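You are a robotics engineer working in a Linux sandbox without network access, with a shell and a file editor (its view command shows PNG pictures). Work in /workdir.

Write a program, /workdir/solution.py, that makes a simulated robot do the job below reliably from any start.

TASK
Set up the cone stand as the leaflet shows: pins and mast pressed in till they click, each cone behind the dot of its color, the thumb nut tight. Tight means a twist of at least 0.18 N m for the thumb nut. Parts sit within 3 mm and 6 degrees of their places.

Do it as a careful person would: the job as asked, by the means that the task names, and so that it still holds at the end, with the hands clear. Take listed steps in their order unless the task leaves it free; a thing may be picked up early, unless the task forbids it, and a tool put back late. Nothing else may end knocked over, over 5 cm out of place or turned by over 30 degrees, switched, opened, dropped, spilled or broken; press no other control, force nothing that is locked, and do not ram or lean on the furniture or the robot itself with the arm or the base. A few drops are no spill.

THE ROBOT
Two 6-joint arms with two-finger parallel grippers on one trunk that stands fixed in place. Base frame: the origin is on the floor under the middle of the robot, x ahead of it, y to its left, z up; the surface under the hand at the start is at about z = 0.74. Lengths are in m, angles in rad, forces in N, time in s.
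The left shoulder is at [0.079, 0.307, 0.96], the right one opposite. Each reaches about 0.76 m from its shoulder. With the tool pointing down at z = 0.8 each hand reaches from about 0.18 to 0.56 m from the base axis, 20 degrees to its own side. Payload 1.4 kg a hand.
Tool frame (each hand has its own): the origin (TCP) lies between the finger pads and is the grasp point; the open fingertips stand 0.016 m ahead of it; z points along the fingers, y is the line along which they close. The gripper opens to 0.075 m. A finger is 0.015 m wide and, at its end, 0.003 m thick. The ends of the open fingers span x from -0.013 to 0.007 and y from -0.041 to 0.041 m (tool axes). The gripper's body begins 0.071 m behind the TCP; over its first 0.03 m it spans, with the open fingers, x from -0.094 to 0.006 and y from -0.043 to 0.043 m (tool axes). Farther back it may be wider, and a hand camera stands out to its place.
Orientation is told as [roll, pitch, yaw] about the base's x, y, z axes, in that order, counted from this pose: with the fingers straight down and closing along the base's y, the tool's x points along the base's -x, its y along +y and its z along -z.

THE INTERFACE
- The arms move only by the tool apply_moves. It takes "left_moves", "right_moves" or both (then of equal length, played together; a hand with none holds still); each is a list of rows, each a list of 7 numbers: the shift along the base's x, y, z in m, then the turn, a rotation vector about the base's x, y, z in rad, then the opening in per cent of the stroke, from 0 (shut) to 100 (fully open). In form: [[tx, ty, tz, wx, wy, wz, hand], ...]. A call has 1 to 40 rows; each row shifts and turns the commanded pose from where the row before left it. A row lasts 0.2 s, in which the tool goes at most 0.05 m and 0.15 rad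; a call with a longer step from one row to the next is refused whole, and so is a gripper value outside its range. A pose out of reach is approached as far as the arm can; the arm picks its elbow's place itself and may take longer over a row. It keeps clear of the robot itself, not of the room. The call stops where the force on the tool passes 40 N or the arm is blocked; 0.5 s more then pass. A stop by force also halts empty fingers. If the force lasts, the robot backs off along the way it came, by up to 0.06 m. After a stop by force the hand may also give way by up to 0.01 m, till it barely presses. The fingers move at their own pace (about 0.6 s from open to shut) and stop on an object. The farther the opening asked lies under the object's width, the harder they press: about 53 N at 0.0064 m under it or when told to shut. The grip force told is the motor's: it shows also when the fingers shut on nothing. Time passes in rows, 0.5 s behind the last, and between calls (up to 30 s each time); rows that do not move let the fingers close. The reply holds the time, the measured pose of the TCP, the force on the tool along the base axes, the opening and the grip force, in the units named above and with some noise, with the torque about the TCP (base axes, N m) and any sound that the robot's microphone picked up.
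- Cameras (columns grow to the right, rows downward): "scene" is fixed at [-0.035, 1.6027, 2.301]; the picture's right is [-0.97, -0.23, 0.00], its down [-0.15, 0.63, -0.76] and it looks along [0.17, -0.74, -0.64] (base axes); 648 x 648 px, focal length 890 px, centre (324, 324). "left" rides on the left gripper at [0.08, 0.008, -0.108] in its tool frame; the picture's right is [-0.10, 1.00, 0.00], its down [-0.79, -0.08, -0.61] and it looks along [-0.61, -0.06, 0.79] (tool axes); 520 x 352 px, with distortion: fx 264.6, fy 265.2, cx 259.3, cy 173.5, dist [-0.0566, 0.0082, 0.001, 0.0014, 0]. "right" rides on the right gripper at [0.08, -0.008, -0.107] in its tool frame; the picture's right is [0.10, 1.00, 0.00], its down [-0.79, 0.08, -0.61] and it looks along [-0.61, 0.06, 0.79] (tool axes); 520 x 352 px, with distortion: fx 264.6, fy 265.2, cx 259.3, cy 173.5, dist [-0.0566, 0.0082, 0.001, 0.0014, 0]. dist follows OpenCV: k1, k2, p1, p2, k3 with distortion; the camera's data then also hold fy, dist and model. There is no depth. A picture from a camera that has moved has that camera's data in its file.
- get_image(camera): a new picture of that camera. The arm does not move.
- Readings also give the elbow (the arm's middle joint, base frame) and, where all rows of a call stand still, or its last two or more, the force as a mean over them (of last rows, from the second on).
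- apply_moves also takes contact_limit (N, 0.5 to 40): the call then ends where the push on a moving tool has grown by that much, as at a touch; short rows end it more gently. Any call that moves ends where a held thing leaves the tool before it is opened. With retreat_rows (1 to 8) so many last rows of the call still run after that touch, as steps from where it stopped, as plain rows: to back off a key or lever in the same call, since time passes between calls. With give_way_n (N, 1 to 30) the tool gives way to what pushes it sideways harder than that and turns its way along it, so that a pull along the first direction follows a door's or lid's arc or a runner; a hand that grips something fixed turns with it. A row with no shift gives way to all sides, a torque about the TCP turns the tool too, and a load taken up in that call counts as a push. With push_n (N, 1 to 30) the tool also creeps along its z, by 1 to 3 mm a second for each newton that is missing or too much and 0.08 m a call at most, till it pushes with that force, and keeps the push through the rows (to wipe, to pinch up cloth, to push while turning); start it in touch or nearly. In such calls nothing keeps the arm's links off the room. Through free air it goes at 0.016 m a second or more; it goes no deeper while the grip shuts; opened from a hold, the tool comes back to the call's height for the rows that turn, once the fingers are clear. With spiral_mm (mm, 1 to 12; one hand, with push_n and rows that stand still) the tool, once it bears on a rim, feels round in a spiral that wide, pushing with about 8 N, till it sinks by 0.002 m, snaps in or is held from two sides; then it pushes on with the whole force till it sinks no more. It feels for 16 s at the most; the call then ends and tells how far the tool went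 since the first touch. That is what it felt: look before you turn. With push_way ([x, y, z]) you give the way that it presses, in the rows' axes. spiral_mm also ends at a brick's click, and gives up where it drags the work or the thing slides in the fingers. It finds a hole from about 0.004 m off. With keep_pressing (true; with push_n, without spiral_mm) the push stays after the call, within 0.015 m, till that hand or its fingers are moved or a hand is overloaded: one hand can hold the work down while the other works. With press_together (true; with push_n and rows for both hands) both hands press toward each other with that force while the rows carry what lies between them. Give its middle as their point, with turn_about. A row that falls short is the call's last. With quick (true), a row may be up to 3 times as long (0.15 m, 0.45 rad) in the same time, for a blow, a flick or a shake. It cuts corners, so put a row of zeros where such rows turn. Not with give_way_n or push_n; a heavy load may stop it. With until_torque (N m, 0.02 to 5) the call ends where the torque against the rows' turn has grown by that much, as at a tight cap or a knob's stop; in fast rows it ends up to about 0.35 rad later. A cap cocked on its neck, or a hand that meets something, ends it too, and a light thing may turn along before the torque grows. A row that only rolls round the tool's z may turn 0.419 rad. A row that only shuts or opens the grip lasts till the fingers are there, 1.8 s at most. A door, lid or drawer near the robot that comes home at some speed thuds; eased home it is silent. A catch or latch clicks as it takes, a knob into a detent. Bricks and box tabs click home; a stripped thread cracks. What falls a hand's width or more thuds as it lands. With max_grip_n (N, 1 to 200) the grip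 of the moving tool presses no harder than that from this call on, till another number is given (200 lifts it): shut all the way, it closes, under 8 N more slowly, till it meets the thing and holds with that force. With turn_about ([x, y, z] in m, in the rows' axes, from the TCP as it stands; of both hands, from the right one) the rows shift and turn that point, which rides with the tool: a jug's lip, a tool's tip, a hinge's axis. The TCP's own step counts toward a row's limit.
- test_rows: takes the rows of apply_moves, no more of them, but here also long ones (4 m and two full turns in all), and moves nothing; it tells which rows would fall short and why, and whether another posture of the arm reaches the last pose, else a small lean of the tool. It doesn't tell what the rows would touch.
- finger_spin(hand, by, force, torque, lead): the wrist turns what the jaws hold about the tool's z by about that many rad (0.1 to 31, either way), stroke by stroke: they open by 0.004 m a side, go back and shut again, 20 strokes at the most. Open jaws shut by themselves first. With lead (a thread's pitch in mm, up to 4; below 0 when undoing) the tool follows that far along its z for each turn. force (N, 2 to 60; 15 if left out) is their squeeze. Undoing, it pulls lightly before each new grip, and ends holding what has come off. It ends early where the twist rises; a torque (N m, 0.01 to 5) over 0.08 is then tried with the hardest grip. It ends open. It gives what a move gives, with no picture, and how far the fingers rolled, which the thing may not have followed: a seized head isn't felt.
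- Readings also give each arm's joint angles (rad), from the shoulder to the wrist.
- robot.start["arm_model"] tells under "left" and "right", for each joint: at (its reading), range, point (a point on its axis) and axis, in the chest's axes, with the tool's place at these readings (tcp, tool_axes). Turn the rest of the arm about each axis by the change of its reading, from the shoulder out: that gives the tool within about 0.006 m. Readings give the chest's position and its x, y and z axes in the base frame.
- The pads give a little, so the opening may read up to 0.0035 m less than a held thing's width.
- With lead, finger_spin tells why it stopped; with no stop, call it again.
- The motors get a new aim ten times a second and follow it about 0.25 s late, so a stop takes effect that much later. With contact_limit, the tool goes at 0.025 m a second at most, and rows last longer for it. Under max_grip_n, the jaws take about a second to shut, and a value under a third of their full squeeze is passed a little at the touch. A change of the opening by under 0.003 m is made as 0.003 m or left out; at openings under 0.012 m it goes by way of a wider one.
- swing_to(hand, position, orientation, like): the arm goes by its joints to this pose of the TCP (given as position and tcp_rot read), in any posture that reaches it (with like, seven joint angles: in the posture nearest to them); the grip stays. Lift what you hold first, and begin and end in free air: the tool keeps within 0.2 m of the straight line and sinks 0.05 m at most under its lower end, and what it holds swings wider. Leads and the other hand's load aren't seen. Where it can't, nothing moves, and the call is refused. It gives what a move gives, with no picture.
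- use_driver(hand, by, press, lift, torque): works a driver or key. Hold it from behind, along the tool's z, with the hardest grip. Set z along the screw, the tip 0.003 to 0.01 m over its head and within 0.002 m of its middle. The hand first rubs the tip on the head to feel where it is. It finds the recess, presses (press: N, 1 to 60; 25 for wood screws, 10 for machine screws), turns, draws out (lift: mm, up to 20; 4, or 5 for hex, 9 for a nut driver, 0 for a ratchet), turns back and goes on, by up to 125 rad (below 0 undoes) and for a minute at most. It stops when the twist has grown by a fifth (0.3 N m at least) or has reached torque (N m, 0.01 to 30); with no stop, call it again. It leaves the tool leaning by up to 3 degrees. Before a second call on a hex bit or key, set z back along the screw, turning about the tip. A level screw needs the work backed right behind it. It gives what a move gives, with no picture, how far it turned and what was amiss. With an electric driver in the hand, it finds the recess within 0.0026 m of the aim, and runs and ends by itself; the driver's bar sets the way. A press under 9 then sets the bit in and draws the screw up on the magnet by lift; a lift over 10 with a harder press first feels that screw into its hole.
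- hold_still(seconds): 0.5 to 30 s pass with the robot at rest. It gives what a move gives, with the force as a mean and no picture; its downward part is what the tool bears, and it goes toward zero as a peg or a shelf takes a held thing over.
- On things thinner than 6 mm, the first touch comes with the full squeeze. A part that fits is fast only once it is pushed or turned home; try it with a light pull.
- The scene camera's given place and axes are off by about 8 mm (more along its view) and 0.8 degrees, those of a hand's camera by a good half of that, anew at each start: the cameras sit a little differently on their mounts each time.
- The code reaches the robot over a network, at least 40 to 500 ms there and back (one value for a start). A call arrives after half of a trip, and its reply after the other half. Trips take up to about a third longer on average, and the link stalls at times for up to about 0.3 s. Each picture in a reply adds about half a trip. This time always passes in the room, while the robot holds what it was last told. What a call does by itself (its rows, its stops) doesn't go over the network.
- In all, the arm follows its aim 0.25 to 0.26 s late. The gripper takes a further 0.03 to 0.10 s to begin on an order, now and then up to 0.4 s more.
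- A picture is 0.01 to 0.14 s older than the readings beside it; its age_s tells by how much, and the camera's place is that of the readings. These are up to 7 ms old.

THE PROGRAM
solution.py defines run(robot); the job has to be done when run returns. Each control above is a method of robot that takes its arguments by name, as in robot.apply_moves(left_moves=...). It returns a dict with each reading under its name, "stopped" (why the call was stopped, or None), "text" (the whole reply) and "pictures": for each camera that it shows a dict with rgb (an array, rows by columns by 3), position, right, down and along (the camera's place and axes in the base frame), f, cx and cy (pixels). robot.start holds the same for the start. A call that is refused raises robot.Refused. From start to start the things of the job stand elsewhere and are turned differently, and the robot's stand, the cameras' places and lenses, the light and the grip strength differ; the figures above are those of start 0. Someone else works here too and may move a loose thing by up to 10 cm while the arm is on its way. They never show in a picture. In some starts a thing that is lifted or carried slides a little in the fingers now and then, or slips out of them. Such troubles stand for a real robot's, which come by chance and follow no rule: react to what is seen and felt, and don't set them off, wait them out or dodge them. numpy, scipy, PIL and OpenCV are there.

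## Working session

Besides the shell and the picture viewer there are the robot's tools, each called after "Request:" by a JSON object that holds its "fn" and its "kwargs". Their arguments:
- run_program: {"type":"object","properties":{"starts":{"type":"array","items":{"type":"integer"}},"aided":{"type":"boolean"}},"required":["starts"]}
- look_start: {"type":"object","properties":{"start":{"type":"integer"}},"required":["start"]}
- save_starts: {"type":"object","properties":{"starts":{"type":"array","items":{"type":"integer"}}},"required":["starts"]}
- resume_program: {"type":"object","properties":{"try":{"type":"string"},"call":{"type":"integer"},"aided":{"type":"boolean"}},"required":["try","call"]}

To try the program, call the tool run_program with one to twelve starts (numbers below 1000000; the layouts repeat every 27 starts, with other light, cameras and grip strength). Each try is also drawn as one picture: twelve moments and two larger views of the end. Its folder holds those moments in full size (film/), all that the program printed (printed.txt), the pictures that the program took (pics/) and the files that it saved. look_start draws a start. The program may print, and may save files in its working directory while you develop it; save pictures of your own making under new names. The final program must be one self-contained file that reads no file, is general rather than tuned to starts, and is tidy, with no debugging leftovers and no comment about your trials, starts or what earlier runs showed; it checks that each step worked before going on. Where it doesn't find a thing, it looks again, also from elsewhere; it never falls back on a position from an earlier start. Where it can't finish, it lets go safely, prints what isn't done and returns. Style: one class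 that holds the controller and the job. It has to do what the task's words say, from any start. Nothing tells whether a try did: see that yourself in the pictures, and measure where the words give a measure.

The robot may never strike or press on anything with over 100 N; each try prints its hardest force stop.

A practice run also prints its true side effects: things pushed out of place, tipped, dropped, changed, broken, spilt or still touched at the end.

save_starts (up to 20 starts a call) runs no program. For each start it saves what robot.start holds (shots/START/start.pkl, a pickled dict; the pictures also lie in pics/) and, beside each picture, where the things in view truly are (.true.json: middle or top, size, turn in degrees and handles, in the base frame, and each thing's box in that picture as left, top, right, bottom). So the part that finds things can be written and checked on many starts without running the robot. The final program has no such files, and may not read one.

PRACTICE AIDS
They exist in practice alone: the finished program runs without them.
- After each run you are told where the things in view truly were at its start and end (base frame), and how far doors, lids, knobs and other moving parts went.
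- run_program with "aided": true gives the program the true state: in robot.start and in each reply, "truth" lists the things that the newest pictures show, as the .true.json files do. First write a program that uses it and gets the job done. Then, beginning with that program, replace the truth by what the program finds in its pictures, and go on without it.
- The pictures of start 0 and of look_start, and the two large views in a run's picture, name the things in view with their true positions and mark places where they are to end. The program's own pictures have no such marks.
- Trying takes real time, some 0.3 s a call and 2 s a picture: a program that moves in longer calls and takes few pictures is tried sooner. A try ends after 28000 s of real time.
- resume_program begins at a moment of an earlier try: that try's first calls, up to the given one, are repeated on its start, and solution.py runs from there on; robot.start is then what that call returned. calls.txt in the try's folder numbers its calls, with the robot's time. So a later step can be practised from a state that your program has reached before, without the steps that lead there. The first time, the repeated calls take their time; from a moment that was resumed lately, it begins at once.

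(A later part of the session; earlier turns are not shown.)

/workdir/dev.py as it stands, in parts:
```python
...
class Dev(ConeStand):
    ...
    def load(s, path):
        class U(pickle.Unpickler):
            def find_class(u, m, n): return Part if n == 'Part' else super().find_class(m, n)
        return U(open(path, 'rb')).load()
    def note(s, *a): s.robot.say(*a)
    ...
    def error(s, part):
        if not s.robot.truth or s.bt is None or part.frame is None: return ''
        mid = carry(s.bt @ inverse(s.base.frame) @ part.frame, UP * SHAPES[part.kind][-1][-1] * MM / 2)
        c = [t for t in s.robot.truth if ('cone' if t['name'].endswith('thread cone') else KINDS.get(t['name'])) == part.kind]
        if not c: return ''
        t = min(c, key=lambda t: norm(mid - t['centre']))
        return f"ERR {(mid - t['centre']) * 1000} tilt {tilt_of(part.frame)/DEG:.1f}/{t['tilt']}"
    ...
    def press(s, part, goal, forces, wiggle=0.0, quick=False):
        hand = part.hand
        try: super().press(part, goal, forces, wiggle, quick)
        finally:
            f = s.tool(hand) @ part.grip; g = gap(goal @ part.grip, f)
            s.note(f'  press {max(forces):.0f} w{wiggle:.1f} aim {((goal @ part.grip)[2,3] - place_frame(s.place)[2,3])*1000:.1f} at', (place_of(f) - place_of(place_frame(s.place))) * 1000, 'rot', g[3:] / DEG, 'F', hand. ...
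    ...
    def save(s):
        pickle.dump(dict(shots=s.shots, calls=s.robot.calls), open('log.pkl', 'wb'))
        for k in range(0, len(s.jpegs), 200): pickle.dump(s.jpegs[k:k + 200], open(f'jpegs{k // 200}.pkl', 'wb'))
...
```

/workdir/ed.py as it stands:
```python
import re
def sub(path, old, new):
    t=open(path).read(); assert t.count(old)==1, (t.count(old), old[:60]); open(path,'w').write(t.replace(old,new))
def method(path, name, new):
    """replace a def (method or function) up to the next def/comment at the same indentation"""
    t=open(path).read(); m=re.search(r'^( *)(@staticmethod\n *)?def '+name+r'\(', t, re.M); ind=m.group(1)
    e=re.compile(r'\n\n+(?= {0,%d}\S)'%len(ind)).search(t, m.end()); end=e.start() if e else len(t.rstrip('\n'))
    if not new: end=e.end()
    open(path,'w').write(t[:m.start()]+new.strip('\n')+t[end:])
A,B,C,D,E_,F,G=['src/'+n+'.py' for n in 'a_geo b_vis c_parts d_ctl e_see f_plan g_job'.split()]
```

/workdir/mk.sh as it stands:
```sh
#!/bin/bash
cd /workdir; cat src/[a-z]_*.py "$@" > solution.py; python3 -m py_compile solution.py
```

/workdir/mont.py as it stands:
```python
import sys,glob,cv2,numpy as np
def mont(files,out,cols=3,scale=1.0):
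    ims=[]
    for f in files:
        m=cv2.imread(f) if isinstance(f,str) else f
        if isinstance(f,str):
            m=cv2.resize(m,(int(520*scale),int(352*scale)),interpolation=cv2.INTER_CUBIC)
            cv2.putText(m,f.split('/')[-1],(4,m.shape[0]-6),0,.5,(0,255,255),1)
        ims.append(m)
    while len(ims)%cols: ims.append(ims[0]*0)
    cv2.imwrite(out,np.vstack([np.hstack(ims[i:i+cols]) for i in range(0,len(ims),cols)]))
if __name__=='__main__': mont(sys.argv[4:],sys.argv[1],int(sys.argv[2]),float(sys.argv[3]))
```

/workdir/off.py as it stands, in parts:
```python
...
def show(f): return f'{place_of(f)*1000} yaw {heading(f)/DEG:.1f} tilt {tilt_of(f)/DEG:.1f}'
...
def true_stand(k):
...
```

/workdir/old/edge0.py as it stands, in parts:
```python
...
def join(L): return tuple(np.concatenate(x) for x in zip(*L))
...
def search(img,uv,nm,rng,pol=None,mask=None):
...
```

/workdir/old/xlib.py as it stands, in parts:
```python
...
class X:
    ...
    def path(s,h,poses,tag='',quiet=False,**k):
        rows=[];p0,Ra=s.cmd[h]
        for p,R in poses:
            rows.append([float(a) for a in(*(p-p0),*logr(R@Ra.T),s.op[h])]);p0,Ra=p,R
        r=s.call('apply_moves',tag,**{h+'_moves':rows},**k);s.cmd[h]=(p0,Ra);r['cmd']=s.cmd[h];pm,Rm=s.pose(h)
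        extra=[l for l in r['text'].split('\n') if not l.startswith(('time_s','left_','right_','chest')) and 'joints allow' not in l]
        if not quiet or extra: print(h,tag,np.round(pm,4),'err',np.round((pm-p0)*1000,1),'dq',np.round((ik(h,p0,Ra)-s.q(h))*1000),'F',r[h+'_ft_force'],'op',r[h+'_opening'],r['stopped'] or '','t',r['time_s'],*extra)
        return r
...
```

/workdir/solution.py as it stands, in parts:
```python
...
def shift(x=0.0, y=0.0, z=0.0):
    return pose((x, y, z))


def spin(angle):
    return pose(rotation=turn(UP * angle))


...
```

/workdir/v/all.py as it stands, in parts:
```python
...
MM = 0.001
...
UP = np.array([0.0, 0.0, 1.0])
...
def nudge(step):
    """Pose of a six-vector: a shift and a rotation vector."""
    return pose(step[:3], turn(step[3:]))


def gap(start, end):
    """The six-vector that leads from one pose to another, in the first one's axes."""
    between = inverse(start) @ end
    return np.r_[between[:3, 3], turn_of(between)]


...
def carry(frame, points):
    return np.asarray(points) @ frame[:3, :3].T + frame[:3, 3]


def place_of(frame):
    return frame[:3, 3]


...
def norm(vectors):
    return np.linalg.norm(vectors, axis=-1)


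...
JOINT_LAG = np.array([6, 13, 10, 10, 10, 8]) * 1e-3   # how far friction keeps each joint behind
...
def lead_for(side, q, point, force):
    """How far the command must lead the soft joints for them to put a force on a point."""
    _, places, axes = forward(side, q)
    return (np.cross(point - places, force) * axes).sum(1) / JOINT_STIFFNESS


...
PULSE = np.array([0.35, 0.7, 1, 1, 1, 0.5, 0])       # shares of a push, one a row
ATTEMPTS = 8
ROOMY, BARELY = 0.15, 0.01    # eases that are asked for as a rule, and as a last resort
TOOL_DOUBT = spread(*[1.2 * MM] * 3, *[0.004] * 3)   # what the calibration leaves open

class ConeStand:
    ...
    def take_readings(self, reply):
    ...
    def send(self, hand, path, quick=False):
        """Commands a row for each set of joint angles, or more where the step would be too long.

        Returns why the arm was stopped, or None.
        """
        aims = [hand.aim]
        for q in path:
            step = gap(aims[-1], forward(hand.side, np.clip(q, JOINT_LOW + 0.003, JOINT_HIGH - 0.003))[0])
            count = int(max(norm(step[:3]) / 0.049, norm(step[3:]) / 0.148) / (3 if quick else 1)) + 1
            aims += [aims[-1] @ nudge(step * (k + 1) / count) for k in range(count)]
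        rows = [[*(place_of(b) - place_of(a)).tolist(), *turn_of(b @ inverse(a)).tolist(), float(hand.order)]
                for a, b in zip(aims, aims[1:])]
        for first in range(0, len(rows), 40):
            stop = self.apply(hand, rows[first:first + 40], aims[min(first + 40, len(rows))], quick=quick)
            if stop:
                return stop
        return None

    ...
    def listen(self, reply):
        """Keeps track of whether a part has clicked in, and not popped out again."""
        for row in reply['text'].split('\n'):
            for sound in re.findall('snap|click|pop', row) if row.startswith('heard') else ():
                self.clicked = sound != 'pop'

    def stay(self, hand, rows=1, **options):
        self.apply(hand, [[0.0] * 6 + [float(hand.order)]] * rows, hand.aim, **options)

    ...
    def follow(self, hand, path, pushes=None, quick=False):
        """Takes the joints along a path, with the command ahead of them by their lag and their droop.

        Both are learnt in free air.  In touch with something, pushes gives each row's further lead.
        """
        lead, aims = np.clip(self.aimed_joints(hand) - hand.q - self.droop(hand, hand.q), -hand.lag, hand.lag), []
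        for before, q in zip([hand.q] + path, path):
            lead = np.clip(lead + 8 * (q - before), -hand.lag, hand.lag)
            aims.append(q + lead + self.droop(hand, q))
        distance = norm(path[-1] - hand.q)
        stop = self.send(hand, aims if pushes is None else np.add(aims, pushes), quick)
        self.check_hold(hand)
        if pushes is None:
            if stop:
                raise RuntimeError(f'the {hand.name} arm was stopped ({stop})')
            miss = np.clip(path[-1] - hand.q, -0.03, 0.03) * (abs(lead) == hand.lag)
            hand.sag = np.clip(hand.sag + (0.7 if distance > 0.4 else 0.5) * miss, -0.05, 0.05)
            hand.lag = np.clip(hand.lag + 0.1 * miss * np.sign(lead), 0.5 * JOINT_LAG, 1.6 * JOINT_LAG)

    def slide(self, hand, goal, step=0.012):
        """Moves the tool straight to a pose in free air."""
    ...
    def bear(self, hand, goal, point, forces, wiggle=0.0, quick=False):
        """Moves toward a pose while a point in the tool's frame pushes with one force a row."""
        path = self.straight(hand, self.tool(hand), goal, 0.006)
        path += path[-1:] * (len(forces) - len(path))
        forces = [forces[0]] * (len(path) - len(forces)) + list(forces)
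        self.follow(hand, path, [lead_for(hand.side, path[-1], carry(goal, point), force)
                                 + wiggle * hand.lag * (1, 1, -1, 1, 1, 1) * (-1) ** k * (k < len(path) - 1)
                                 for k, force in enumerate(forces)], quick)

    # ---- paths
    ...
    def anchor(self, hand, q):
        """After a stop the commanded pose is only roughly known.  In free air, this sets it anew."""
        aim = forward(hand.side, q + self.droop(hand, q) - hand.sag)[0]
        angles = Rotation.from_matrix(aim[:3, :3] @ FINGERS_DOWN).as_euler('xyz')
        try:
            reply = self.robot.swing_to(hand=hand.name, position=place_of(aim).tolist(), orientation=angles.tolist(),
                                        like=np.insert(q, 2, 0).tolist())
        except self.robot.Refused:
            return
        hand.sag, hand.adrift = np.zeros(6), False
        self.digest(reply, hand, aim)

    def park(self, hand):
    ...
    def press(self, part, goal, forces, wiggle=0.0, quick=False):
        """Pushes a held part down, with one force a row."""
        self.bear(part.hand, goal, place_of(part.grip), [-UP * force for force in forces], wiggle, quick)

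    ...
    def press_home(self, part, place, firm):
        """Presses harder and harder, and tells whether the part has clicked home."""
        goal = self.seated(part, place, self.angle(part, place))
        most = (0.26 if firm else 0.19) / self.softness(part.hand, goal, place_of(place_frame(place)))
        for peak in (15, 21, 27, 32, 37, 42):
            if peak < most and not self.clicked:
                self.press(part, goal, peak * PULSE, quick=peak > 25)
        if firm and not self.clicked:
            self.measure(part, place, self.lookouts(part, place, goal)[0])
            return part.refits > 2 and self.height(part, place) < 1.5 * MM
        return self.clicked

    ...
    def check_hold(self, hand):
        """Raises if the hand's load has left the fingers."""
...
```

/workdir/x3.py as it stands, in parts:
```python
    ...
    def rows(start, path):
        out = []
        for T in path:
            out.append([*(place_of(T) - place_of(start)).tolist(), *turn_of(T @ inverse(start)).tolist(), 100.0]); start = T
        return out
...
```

View /workdir/runs/034_start154/film.png

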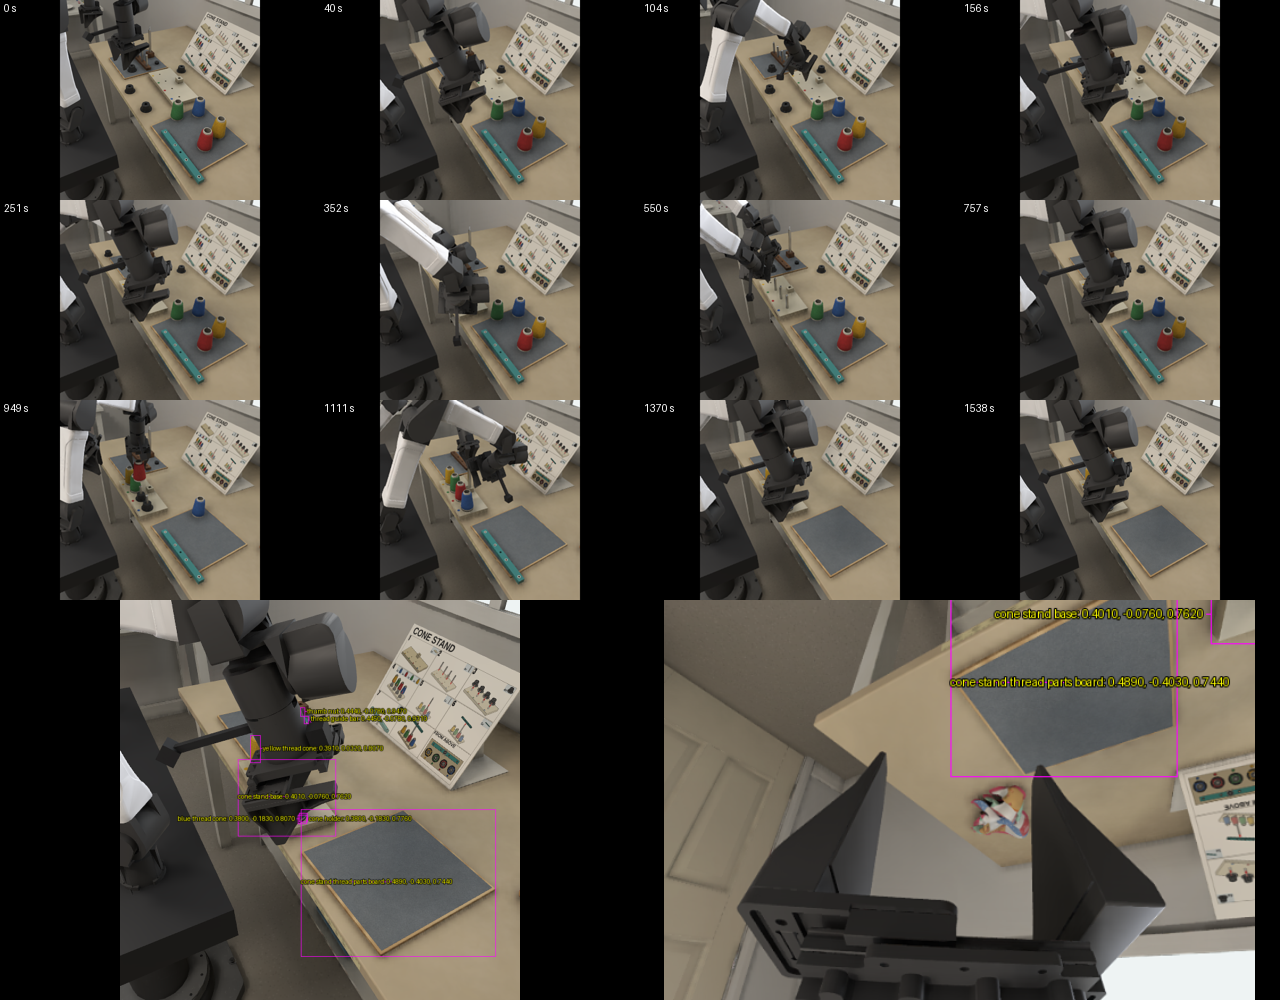

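```bash
cd /workdir && cat > t56.py <<'EOF'
import re,glob,sys
for r in sorted(glob.glob('runs/'+sys.argv[1])):
    S=[];
    for l in open(r+'/log.txt'):
        if 'GRASP nut' in l: S=[]
        m=re.search(r'swing (-?\d+)->(-?\d+) h (\S+) Tz (\S+) lag (\S+) open (\S+) F (\d+)',l)
        if m: S.append(tuple(map(float,m.groups())))
    if not S: continue
    e=S[-1];idle=[s for s in S if s[1]==e[1] and s[5]>30][0];down=[s for s in S if s[1]<s[0] and s[5]<30]
    free=[s[3] for s in down if s[2]>2]
    print(r[5:],f'last Tz {e[3]:.2f} idle {idle[3]:.2f} net {e[3]-idle[3]:.2f} | lag net {10*(e[4]-idle[4]):.2f} | free Tz {sum(free)/max(1,len(free)):.2f} | last', ' '.join(f'{s[3]:.2f}@{s[6]:.0f}' for s in down[-6:]))
EOF
python3 t56.py '034_*'; grep -h -B6 -A3 "out of reach" runs/034_start135/log.txt | cut -c1-330 | head -30
```

```text
034_start135 last Tz 0.47 idle 0.07 net 0.40 | lag net 0.35 | free Tz 0.08 | last 0.04@36 0.10@36 0.09@36 0.12@36 0.28@36 0.47@43
034_start136 last Tz 0.50 idle 0.05 net 0.45 | lag net 0.41 | free Tz 0.08 | last 0.08@36 0.10@36 0.12@36 0.12@36 0.39@43 0.50@43
034_start137 last Tz 0.44 idle 0.04 net 0.40 | lag net 0.47 | free Tz 0.10 | last 0.04@36 0.15@36 0.07@43 0.08@43 0.17@43 0.44@52
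034_start138 last Tz 0.44 idle 0.07 net 0.37 | lag net 0.42 | free Tz 0.08 | last 0.04@36 0.15@36 0.11@36 0.09@36 0.46@36 0.44@36
034_start141 last Tz 0.52 idle 0.05 net 0.47 | lag net 0.45 | free Tz 0.10 | last 0.07@36 0.15@36 0.07@36 0.15@36 0.49@36 0.52@36
034_start146 last Tz 0.35 idle 0.11 net 0.24 | lag net 0.30 | free Tz 0.08 | last 0.08@36 0.08@36 0.07@36 0.11@36 0.31@36 0.35@43
034_start148 last Tz 0.43 idle 0.04 net 0.39 | lag net 0.34 | free Tz 0.07 | last 0.01@36 0.12@36 0.11@36 0.07@36 0.14@36 0.43@43
034_start149 last Tz 0.50 idle 0.10 net 0.40 | lag net 0.44 | free Tz 0.08 | last 0.08@36 0.14@36 0.04@36 0.12@36 0.37@36 0.50@43
034_start150 last Tz 0.59 idle 0.06 net 0.53 | lag net 0.47 | free Tz 0.10 | last 0.09@36 0.12@36 0.07@36 0.29@36 0.23@43 0.59@52
034_start154 last Tz 0.33 idle 0.07 net 0.26 | lag net 0.32 | free Tz 0.09 | last 0.08@36 0.11@36 0.11@36 0.08@36 0.28@36 0.33@43
034_start157 last Tz 0.39 idle 0.06 net 0.33 | lag net 0.39 | free Tz 0.09 | last 0.05@43 0.09@43 0.13@43 0.35@43 0.22@52 0.39@60
034_start161 last Tz 0.50 idle 0.08 net 0.42 | lag net 0.43 | free Tz 0.11 | last 0.17@36 0.14@36 0.04@36 0.14@36 0.27@36 0.50@43
[272 t564] measure pin [0.61, 0.84] marks 712/762 grip [-0.2 -0.5  0.4 -0.3  0.2 -0.1]
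[272 t564]     at [1.1 0.3 4.4] 
[272 t564]   softness 4.5
[273 t569]   press 15 w0.0 aim 0.0 at [ 1.6 -0.5  1.6] rot [ 0.5 -0.4 -0.4] F [-1.2  0.6  2.9]
[274 t572]   press 21 w0.0 aim 0.0 at [2.  1.8 2. ] rot [ 0.3 -0.2  0.3] F [-3.7 -2.2  0.3]
[275 t574]   press 27 w0.0 aim 0.0 at [ 1.8 -0.6  1.5] rot [ 0.2 -0.2 -0.3] F [0.5 1.2 0.5]
[276 t576]    >> right hand out of reach, approached as far as the arm can: row 3 (row 3: the arm would meet the robot's body; short by 0.009 m and 0.035 rad)
[276 t576]   press 32 w0.0 aim 0.0 at [-9.6 -1.6 -7. ] rot [-1.4  0.7  0.4] F [ 5.7  0.2 23. ]
[277 t577]    >> right hand out of reach, approached as far as the arm can: row 1 (row 1: the arm would meet the robot's body; short by 0.043 m and 0.14 rad)
[277 t577]   press 37 w0.0 aim 0.0 at [-9.  -1.4 -6.9] rot [-1.3  0.6  0.4] F [ 5.7  0.5 23.2]
[280 t580]    >> right hand out of reach, approached as far as the arm can: row 1 (row 1: the arm would meet the robot's body; short by 0.016 m and 0.052 rad)
[280 t580] TROUBLE RuntimeError('the right arm was stopped (out of reach)') ['fit_next:2399', 'deliver:2548', 'deliver:2057', 'finish:2182', 'release:2260', 'slide:1134', 'follow:1127']
[280 t580] recover
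[288 t597]    >> right hand out of reach, approached as far as the arm can: row 2 (row 2: the arm would meet the robot's body; short by 0.012 m and 0.052 rad)
[288 t597] TROUBLE RuntimeError('the right arm was stopped (out of reach)') ['recover:2429', 'park:1255', 'travel:1236', 'follow:1127']
[288 t597] recover
[298 t613] REFIT pin
[298 t613] GRASP pin  right az 15 lean 18 follow 1 roll 0 past 0 ease 0.16 [ 374.6 -190.   749. ] yaw 0.2 tilt 0.0
```

```bash
cd /workdir && cat t45.py; python3 t45.py 034_start135 274 290 right; grep -h -B3 -A3 "out of reach" runs/034_start136/log.txt | cut -c1-250 | head -20;  python3 t45.py 034_start136 243 250 right
```

```text
import pickle,sys,numpy as np
exec(open('src/a_geo.py').read())
np.set_printoptions(precision=1,suppress=True,linewidth=200)
run,a,b,h=sys.argv[1],int(sys.argv[2]),int(sys.argv[3]),sys.argv[4]
d=pickle.load(open(f'runs/{run}/log.pkl','rb'))
st=[s for s in d['shots'] if s['n']<=a][-1]['state']; side=-1 if h=='left' else 1; e=st[:18] if h=='left' else st[18:36]
for n,name,r in d['calls']:
    if a<=n<=b and h+'_position' in r:
        T=true_tool(side,e,np.delete(r[h+'_joint angles'],2))
        print(n,r['time_s'],T[:3,3]*1000,'rpy',Rotation.from_matrix(T[:3,:3]@FINGERS_DOWN).as_euler('xyz')/DEG,r[h+'_opening'],r[h+'_ft_force'],r[h+'_ft_torque'])
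274 572.0 [ 375.4 -188.7  813.2] rpy [ -0.2 -29.   15.7] 0.0106 [-3.7, -2.2, 0.3] [0.04, -0.12, -0.04]
275 574.4 [ 375.4 -190.9  812.7] rpy [ -0.3 -28.9  15.1] 0.0106 [0.5, 1.2, 0.5] [0.02, -0.12, 0.03]
276 575.8 [ 365.6 -190.9  804.1] rpy [ -0.9 -27.2  16.1] 0.0106 [5.7, 0.2, 23.0] [-0.01, -0.11, 0.06]
277 576.9 [ 366.  -190.7  804.3] rpy [ -0.9 -27.3  16.1] 0.0106 [5.7, 0.5, 23.2] [0.03, -0.12, 0.03]
278 577.9 [ 365.8 -191.5  804.1] rpy [ -0.9 -27.2  16. ] 0.0106 [1.5, -1.0, 21.9] [0.03, -0.34, 0.01]
279 579.2 [ 324.3 -206.2  778.8] rpy [ -1.5 -17.4  16.4] 0.0255 [3.2, 0.9, 9.2] [-0.05, -0.14, 0.03]
280 580.2 [ 323.3 -207.1  778.3] rpy [ -1.7 -17.3  16.4] 0.0255 [4.0, 2.5, 10.8] [-0.17, -0.1, 0.06]
281 581.5 [ 323.3 -207.1  778.3] rpy [ -1.7 -17.3  16.4] 0.0255 [3.8, 1.7, 12.3] [-0.13, -0.05, 0.02]
282 582.5 [ 323.3 -207.1  778.3] rpy [ -1.7 -17.3  16.4] 0.0255 [4.3, 1.7, 11.1] [-0.11, -0.11, 0.04]
283 585.2 [ 323.3 -207.1  778.3] rpy [ -1.7 -17.3  16.4] 0.0255 [5.1, 2.7, 11.7] [-0.1, -0.13, 0.02]
284 590.5 [ 323.3 -207.1  778.3] rpy [ -1.7 -17.3  16.4] 0.0255 [4.0, 1.6, 11.6] [-0.08, -0.17, 0.05]
285 591.8 [ 323.3 -207.1  778.3] rpy [ -1.7 -17.3  16.4] 0.0255 [4.6, 1.2, 11.8] [-0.11, -0.13, 0.02]
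286 593.0 [ 321.4 -203.3  778.2] rpy [ -0.9 -17.1  16.4] 0.0375 [3.3, 3.4, 12.1] [-0.27, -0.23, -0.01]
287 595.7 [ 240.  -232.3  821.4] rpy [-2.2 -2.8 16.5] 0.0375 [0.3, -0.4, -2.8] [0.05, -0.02, 0.01]
288 597.0 [ 216.7 -257.7  829.4] rpy [-2.4  3.9 12.9] 0.0375 [3.9, 2.4, -1.9] [-0.08, -0.02, -0.03]
289 598.2 [ 216.4 -257.8  829.1] rpy [-2.4  4.  12.9] 0.0375 [4.0, 2.5, -1.1] [-0.04, -0.04, -0.09]
290 599.3 [ 216.4 -257.8  829.1] rpy [-2.4  4.  12.9] 0.0375 [2.4, 1.9, 0.0] [-0.06, -0.05, -0.01]
[240 t433] measure pin [1.0, 0.91] marks 617/724 grip [-3.2 -2.9 -0.7 -3.8  4.   0.1]
[240 t433]     at [ 0.  -0.   6.6] 
[240 t433]   softness 4.8
[241 t437]    >> right hand out of reach, approached as far as the arm can: row 3 (row 3: the arm would meet the robot's body; short by 0.011 m and 0.035 rad)
[241 t437]   press 15 w0.0 aim 0.0 at [-2.5  0.1  3.1] rot [-1.8  1.8 -0.5] F [ 5.  -1.8  9.9]
[242 t438]    >> right hand out of reach, approached as far as the arm can: row 1 (row 1: the arm would meet the robot's body; short by 0.035 m and 0.087 rad)
[242 t438]   press 21 w0.0 aim 0.0 at [-2.5 -0.   3.1] rot [-1.8  1.7 -0.4] F [ 3.2 -0.8  9.7]
[243 t438]    >> right hand out of reach, approached as far as the arm can: row 1 (row 1: the arm would meet the robot's body; short by 0.042 m and 0.122 rad)
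[243 t438]   press 27 w0.0 aim 0.0 at [-2.5 -0.   3.1] rot [-1.8  1.7 -0.4] F [ 3.9 -0.4  9.4]
[244 t439]    >> right hand out of reach, approached as far as the arm can: row 1 (row 1: the arm would meet the robot's body; short by 0.048 m and 0.157 rad)
[244 t439]   press 32 w0.0 aim 0.0 at [-1.9  0.1  3.3] rot [-1.7  1.6 -0.4] F [ 3.6 -0.4  8.5]
[245 t440]    >> right hand out of reach, approached as far as the arm can: row 1 (row 1: the arm would meet the robot's body; short by 0.061 m and 0.175 rad)
[245 t440]   press 37 w0.0 aim 0.0 at [-1.9  0.1  3.3] rot [-1.7  1.6 -0.4] F [ 4.2 -0.4  8.9]
[248 t443]    >> right hand out of reach, approached as far as the arm can: row 1 (row 1: the arm would meet the robot's body; short by 0.027 m and 0.087 rad)
[248 t443] TROUBLE RuntimeError('the right arm was stopped (out of reach)') ['fit_next:2399', 'deliver:2548', 'deliver:2057', 'finish:2182', 'release:2260', 'slide:1134', 'follow:1127']
[248 t443] recover
[259 t462] REFIT pin
[259 t462] GRASP pin  right az 0 lean 18 follow 1 roll 0 past 0 ease 0.18 [ 342.6 -253.9  752.3] yaw 3.3 tilt 0.0
243 438.3 [ 346.1 -254.   815.7] rpy [  0.  -34.1   3. ] 0.0104 [3.9, -0.4, 9.4] [0.06, 0.06, 0.11]
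244 439.1 [ 346.6 -253.9  815.8] rpy [  0.  -34.2   3. ] 0.0104 [3.6, -0.4, 8.5] [0.03, 0.05, 0.08]
245 439.9 [ 346.6 -253.9  815.8] rpy [  0.  -34.2   3. ] 0.0104 [4.2, -0.4, 8.9] [0.01, 0.07, 0.08]
246 440.8 [ 345.9 -254.   815.6] rpy [  0. -34.   3.] 0.0104 [1.9, -0.2, 7.7] [0.05, -0.05, 0.04]
247 441.8 [ 311.  -260.3  798.4] rpy [ -1.  -26.4   3.3] 0.0254 [-0.8, -0.4, 2.2] [0.06, -0.13, 0.08]
248 442.6 [ 287.6 -264.3  790.3] rpy [ -1.5 -21.8   3.1] 0.0254 [-2.6, -0.2, -1.1] [0.0, -0.12, -0.08]
249 443.6 [ 287.1 -264.4  790.2] rpy [ -1.6 -21.7   3.2] 0.0254 [0.9, -0.3, -1.1] [0.03, -0.05, 0.01]
250 444.4 [ 287.1 -264.4  790.2] rpy [ -1.6 -21.7   3.2] 0.0254 [0.4, 0.1, -0.3] [0.01, -0.04, 0.04]
```

```bash
cd /workdir && cat > e27.py <<'EOF'
from ed import *
sub(D,'''            stop = self.apply(hand, rows[first:first + 40], aims[min(first + 40, len(rows))], quick=quick)
''','''            stop = self.apply(hand, rows[first:first + 40], aims[first:first + 41], quick=quick)
''')
method(D,'apply','''
    def apply(self, hand, rows, aims, **options):
        return self.digest(self.robot.apply_moves(**{hand.name + '_moves': rows}, **options), hand, aims)
''')
method(D,'digest','''
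    def digest(self, reply, hand, aims):
        """Takes in the reply to a move along some aims, and returns why it was stopped or None.

        A row that falls short leaves the aim part of the way along it.  A stop resets both arms' aims.
        """
        self.take_readings(reply)
        self.listen(reply)
        hand.aim, short = aims[-1], OUT_OF_REACH in reply['text']
        if short:
            told = re.search(r'row (\\d+): .*?short by ([\\d.]+) m', reply['text'])
            hand.aim, hand.adrift = hand.read, True
            if told and int(told[1]) < len(aims):
                start, end = aims[int(told[1]) - 1:int(told[1]) + 1]
                step = gap(start, end)
                hand.aim = start @ nudge(step * max(0.0, 1 - float(told[2]) / max(norm(step[:3]), MM)))
        stops = max([self.stops, *map(int, re.findall(r'stops so far: (\\d+)', reply['text']))])
        for each in self.hands if reply['stopped'] or stops > self.stops else ():
            each.aim, each.adrift = each.read, True
        self.stops = stops
        return reply['stopped'] or (OUT_OF_REACH if short else None)
''')
sub(D,"* rows, hand.aim, **options)","* rows, [hand.aim], **options)")
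sub(D,"self.digest(reply, hand, aim)\n","self.digest(reply, hand, [aim])\n")
sub(D,"ATTEMPTS = 8\n","ATTEMPTS = 8\nOUT_OF_REACH = 'out of reach'\n")
sub(D,'''        Both are learnt in free air.  In touch with something, pushes gives each row's further lead.
''','''        Both are learnt in free air.  In touch with something, pushes gives each row's further lead,
        and what may have stopped the arm is returned.
''')
sub(D,'''        stop = self.send(hand, aims if pushes is None else np.add(aims, pushes), quick)
        self.check_hold(hand)
''','''        stop = self.send(hand, aims if pushes is None else np.add(aims, pushes), quick)
        if pushes is not None and stop == OUT_OF_REACH:
            self.send(hand, aims[-1:])
        self.check_hold(hand)
''')
sub(D,'''0.5 * JOINT_LAG, 1.6 * JOINT_LAG)
''','''0.5 * JOINT_LAG, 1.6 * JOINT_LAG)
        return stop
''')
sub(D,'''        self.follow(hand, path, [lead_for(hand.side, path[-1], carry(goal, point), force)
                                 + wiggle * hand.lag * (1, 1, -1, 1, 1, 1) * (-1) ** k * (k < len(path) - 1)
                                 for k, force in enumerate(forces)], quick)
''','''        return self.follow(hand, path, [lead_for(hand.side, path[-1], carry(goal, point), force)
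                                        + wiggle * hand.lag * (1, 1, -1, 1, 1, 1) * (-1) ** k * (k < len(path) - 1)
                                        for k, force in enumerate(forces)], quick)
''')
sub(G,"        self.bear(part.hand, goal, place_of(part.grip), [-UP","        return self.bear(part.hand, goal, place_of(part.grip), [-UP")
sub(G,'''            if peak < most and not self.clicked:
                self.press(part, goal, peak * PULSE, quick=peak > 25)
''','''            if peak > most or self.clicked:
                break
            if self.press(part, goal, peak * PULSE, quick=peak > 25) == OUT_OF_REACH:
                self.failures.append((part.hand, goal))
                break
''')
sub('dev.py',"try: super().press(part","try: return super().press(part")
EOF
python3 e27.py; grep -h "out of reach" runs/0[23]*/log.txt | grep '>>' | sed 's/.*>> //; s/[0-9.]\+/N/g; s/left\|right/X/' | sort | uniq -c | sort -rn | cut -c1-220 | head; grep -H "left the tool" runs/03*/log.txt | cut -c1-60 | head -20
```

```text
     22 X hand out of reach, approached as far as the arm can: row N (row N: the arm would meet the robot's body; short by N m and N rad)
      7 X hand out of reach, approached as far as the arm can: row N (row N: the arm can't take that pose from this posture; short by N m and N rad)
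      1 X hand out of reach, approached as far as the arm can: row N (row N: the arm would meet the robot's body; short by N m and N rad) | heard: snap
      1 X hand out of reach, approached as far as the arm can: row N (row N: the arm would meet the other arm; short by N m and N rad)
      1 X hand out of reach, approached as far as the arm can: row N (row N: the arm is stretched; short by N m and N rad)
runs/031_start36/log.txt:[562 t1014]    >> stopped in row 5 
runs/031_start38/log.txt:[679 t1208]    >> stopped in row 3 
runs/031_start39/log.txt:[565 t1134]    >> stopped in row 1 
runs/031_start39/log.txt:[757 t1562]    >> stopped in row 6 
runs/031_start39/log.txt:[789 t1626]    >> stopped in row 6 
runs/031_start39/log.txt:[821 t1689]    >> stopped in row 6 
runs/031_start39/log.txt:[854 t1752]    >> stopped in row 6 
runs/031_start44/log.txt:[78 t150]    >> stopped in row 3 (r
runs/031_start44/log.txt:[453 t808]    >> stopped in row 4 (
runs/031_start44/log.txt:[509 t902]    >> stopped in row 12 
runs/031_start44/log.txt:[509 t902] TROUBLE RuntimeError('th
runs/032_start110/log.txt:[363 t730]    >> stopped in row 5 
runs/032_start130/log.txt:[378 t796]    >> stopped in row 2 
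runs/033_start7/log.txt:[92 t163]    >> stopped in row 4 (ri
runs/033_start7/log.txt:[92 t163] TROUBLE RuntimeError('the 
runs/034_start157/log.txt:[434 t771]    >> stopped in row 7 
runs/034_start161/log.txt:[416 t792]    >> stopped in row 5 
```

```bash
cd /workdir && cat > t57.py <<'EOF'
import re,glob,pickle,numpy as np
np.set_printoptions(precision=0,suppress=True)
for r in sorted(glob.glob('runs/03[0124]*')):
    L=open(r+'/log.txt').read().split('\n');C=None
    for i,l in enumerate(L):
        if 'TROUBLE' in l and 'left the fingers' in l:
            C=C or {n:d for n,_,d in pickle.load(open(r+'/log.pkl','rb'))['calls']}
            n=int(l[1:].split()[0]);j=[k for k in range(i) if 'GRASP' in L[k]][-1];h='left' if ' left ' in L[j] else 'right'
            m=int([x for x in L[j:i] if 'shut' in x][0][1:].split()[0])
            print(r[5:],L[j].split()[3],'grip at',np.array(C[m][h+'_position'])*1000,'left at',np.array(C[n][h+'_position'])*1000,f"after {C[n]['time_s']-C[m]['time_s']:.0f}s",[re.sub(r'.*>> ','',x)[:70] for x in L[j:i] if '>>' in x][-1:])
EOF
python3 t57.py
```

```text
031_start36 bar grip at [ 330. -395.  768.] left at [ 344. -347.  819.] after 5s ['stopped in row 5 (right hand): the held thing left the tool; the comma']
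031_start38 nut grip at [468. 221. 774.] left at [ 410.  -21. 1015.] after 104s ['stopped in row 3 (left hand): the held thing left the tool; the comman']
031_start39 bar grip at [ 309. -378.  761.] left at [ 311. -378.  794.] after 4s ['stopped in row 1 (right hand): the held thing left the tool; the comma']
031_start39 nut grip at [439.  31. 980.] left at [ 419.   10. 1013.] after 273s ['stopped in row 6 (right hand): the held thing left the tool; the comma']
031_start39 nut grip at [440.  32. 980.] left at [ 417.   10. 1010.] after 28s ['stopped in row 6 (right hand): the held thing left the tool; the comma']
031_start39 nut grip at [441.  33. 980.] left at [ 423.   12. 1018.] after 27s ['stopped in row 6 (right hand): the held thing left the tool; the comma']
031_start39 nut grip at [441.  33. 981.] left at [ 416.    9. 1011.] after 29s ['stopped in row 6 (right hand): the held thing left the tool; the comma']
031_start44 bar grip at [ 337. -233.  766.] left at [ 381. -223.  847.] after 5s ['stopped in row 3 (right hand): the held thing left the tool; the comma']
031_start44 cone grip at [ 532. -436.  815.] left at [ 571. -449.  932.] after 8s ['stopped in row 4 (right hand): the held thing left the tool; the comma']
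031_start44 cone grip at [ 441. -298.  811.] left at [ 420. -143.  908.] after 12s ['stopped in row 12 (right hand): the held thing left the tool; the comm']
032_start110 cone grip at [ 518. -328.  808.] left at [ 583. -313.  881.] after 6s ['stopped in row 5 (right hand): the held thing left the tool; the comma']
032_start130 holder grip at [210. 187. 772.] left at [211. 185. 784.] after 2s ['stopped in row 2 (left hand): the held thing left the tool; the comman']
034_start157 cone grip at [ 377. -301.  820.] left at [ 439. -188.  918.] after 8s ['stopped in row 7 (right hand): the held thing left the tool; the comma']
034_start161 cone grip at [ 439. -413.  813.] left at [ 501. -423.  879.] after 8s ['stopped in row 5 (right hand): the held thing left the tool; the comma']
```

```bash
cd /workdir && cat > e28.py <<'EOF'
from ed import *
sub(D,'''short by ([\\d.]+) m', reply''','''short by ([\\d.]+) m and ([\\d.]+) rad', reply''')
sub(D,'''                hand.aim = start @ nudge(step * max(0.0, 1 - float(told[2]) / max(norm(step[:3]), MM)))
''','''                missing = (3 * float(told[2]) + float(told[3])) / (3 * norm(step[:3]) + norm(step[3:]) + 1e-6)
                hand.aim = start @ nudge(step * max(0.0, 1 - missing))
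''')
EOF
python3 e28.py; cat > x8.py <<'EOF'

# recovery experiment: one cone, the mast and the bar are let go early on their way
LIMIT = 4200; MAX_TROUBLES = 18
class Dropper(Dev):
    def apply(s, hand, rows, aims, **o):
        part = hand.load
        if part and s.pending.get(part.kind, 0) and sys._getframe(3).f_code.co_name == 'travel' and sys._getframe(4).f_code.co_name == 'deliver':
            s.pending[part.kind] -= 1
            if not s.pending[part.kind]:
                k = int(min(len(rows), s.rng.integers(2, 9))); s.note('DROP', part.kind, k, len(rows))
                super().apply(hand, rows[:k - 1] + [rows[k - 1][:6] + [100.0]], aims[:k + 1], **o)
                super().apply(hand, [[0.0] * 7] * 3, [hand.aim]); return 'dropped'
        return super().apply(hand, rows, aims, **o)
    def find_lost(s):
        lost = s.lost(); super().find_lost()
        if s.places:
            for p in lost: s.note('FOUND', p.kind, show(p.frame), p.parent and p.parent.kind, s.error(p))
def run(robot):
    s = Dropper(robot); s.rng = np.random.default_rng(int(robot.start['pictures']['left']['rgb'][::50, ::50].sum()))
    s.pending = {'cone': int(s.rng.integers(1, 5)), 'mast': int(s.rng.random() < 0.6), 'bar': 1, 'nut': int(s.rng.random() < 0.3), 'holder': int(s.rng.integers(1, 5)) * int(s.rng.random() < 0.3), 'pin': int(s.rng.integers(1, 5)) * int(s.rng.random() < 0.25)}
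    s.note('pending', s.pending)
    try: s.run()
    except Stop: pass
    except Exception as e: print('CRASH', repr(e)); s.note('CRASH', traceback.format_exc())
    finally: s.save()
EOF
./mk.sh dev.py x8.py && python3 -c "compile(open('solution.py').read(),'s','exec')"; python3 - <<'EOF'
from off import *
s=true_stand(3);h=s.hands[1]
r=pickle.load(open('shots/3/start.pkl','rb'));r=dict(r,stopped=None,text="right hand out of reach, approached as far as the arm can: row 2 (row 2: the arm would meet the robot's body; short by 0.010 m and 0.035 rad)")
a=[shift(z=.04*k)@spin(.14*k) for k in range(4)];print(s.digest(r,h,a),show(h.aim))
EOF
```

```text
out of reach [ 0.  0. 70.] yaw 14.0 tilt 0.0
```

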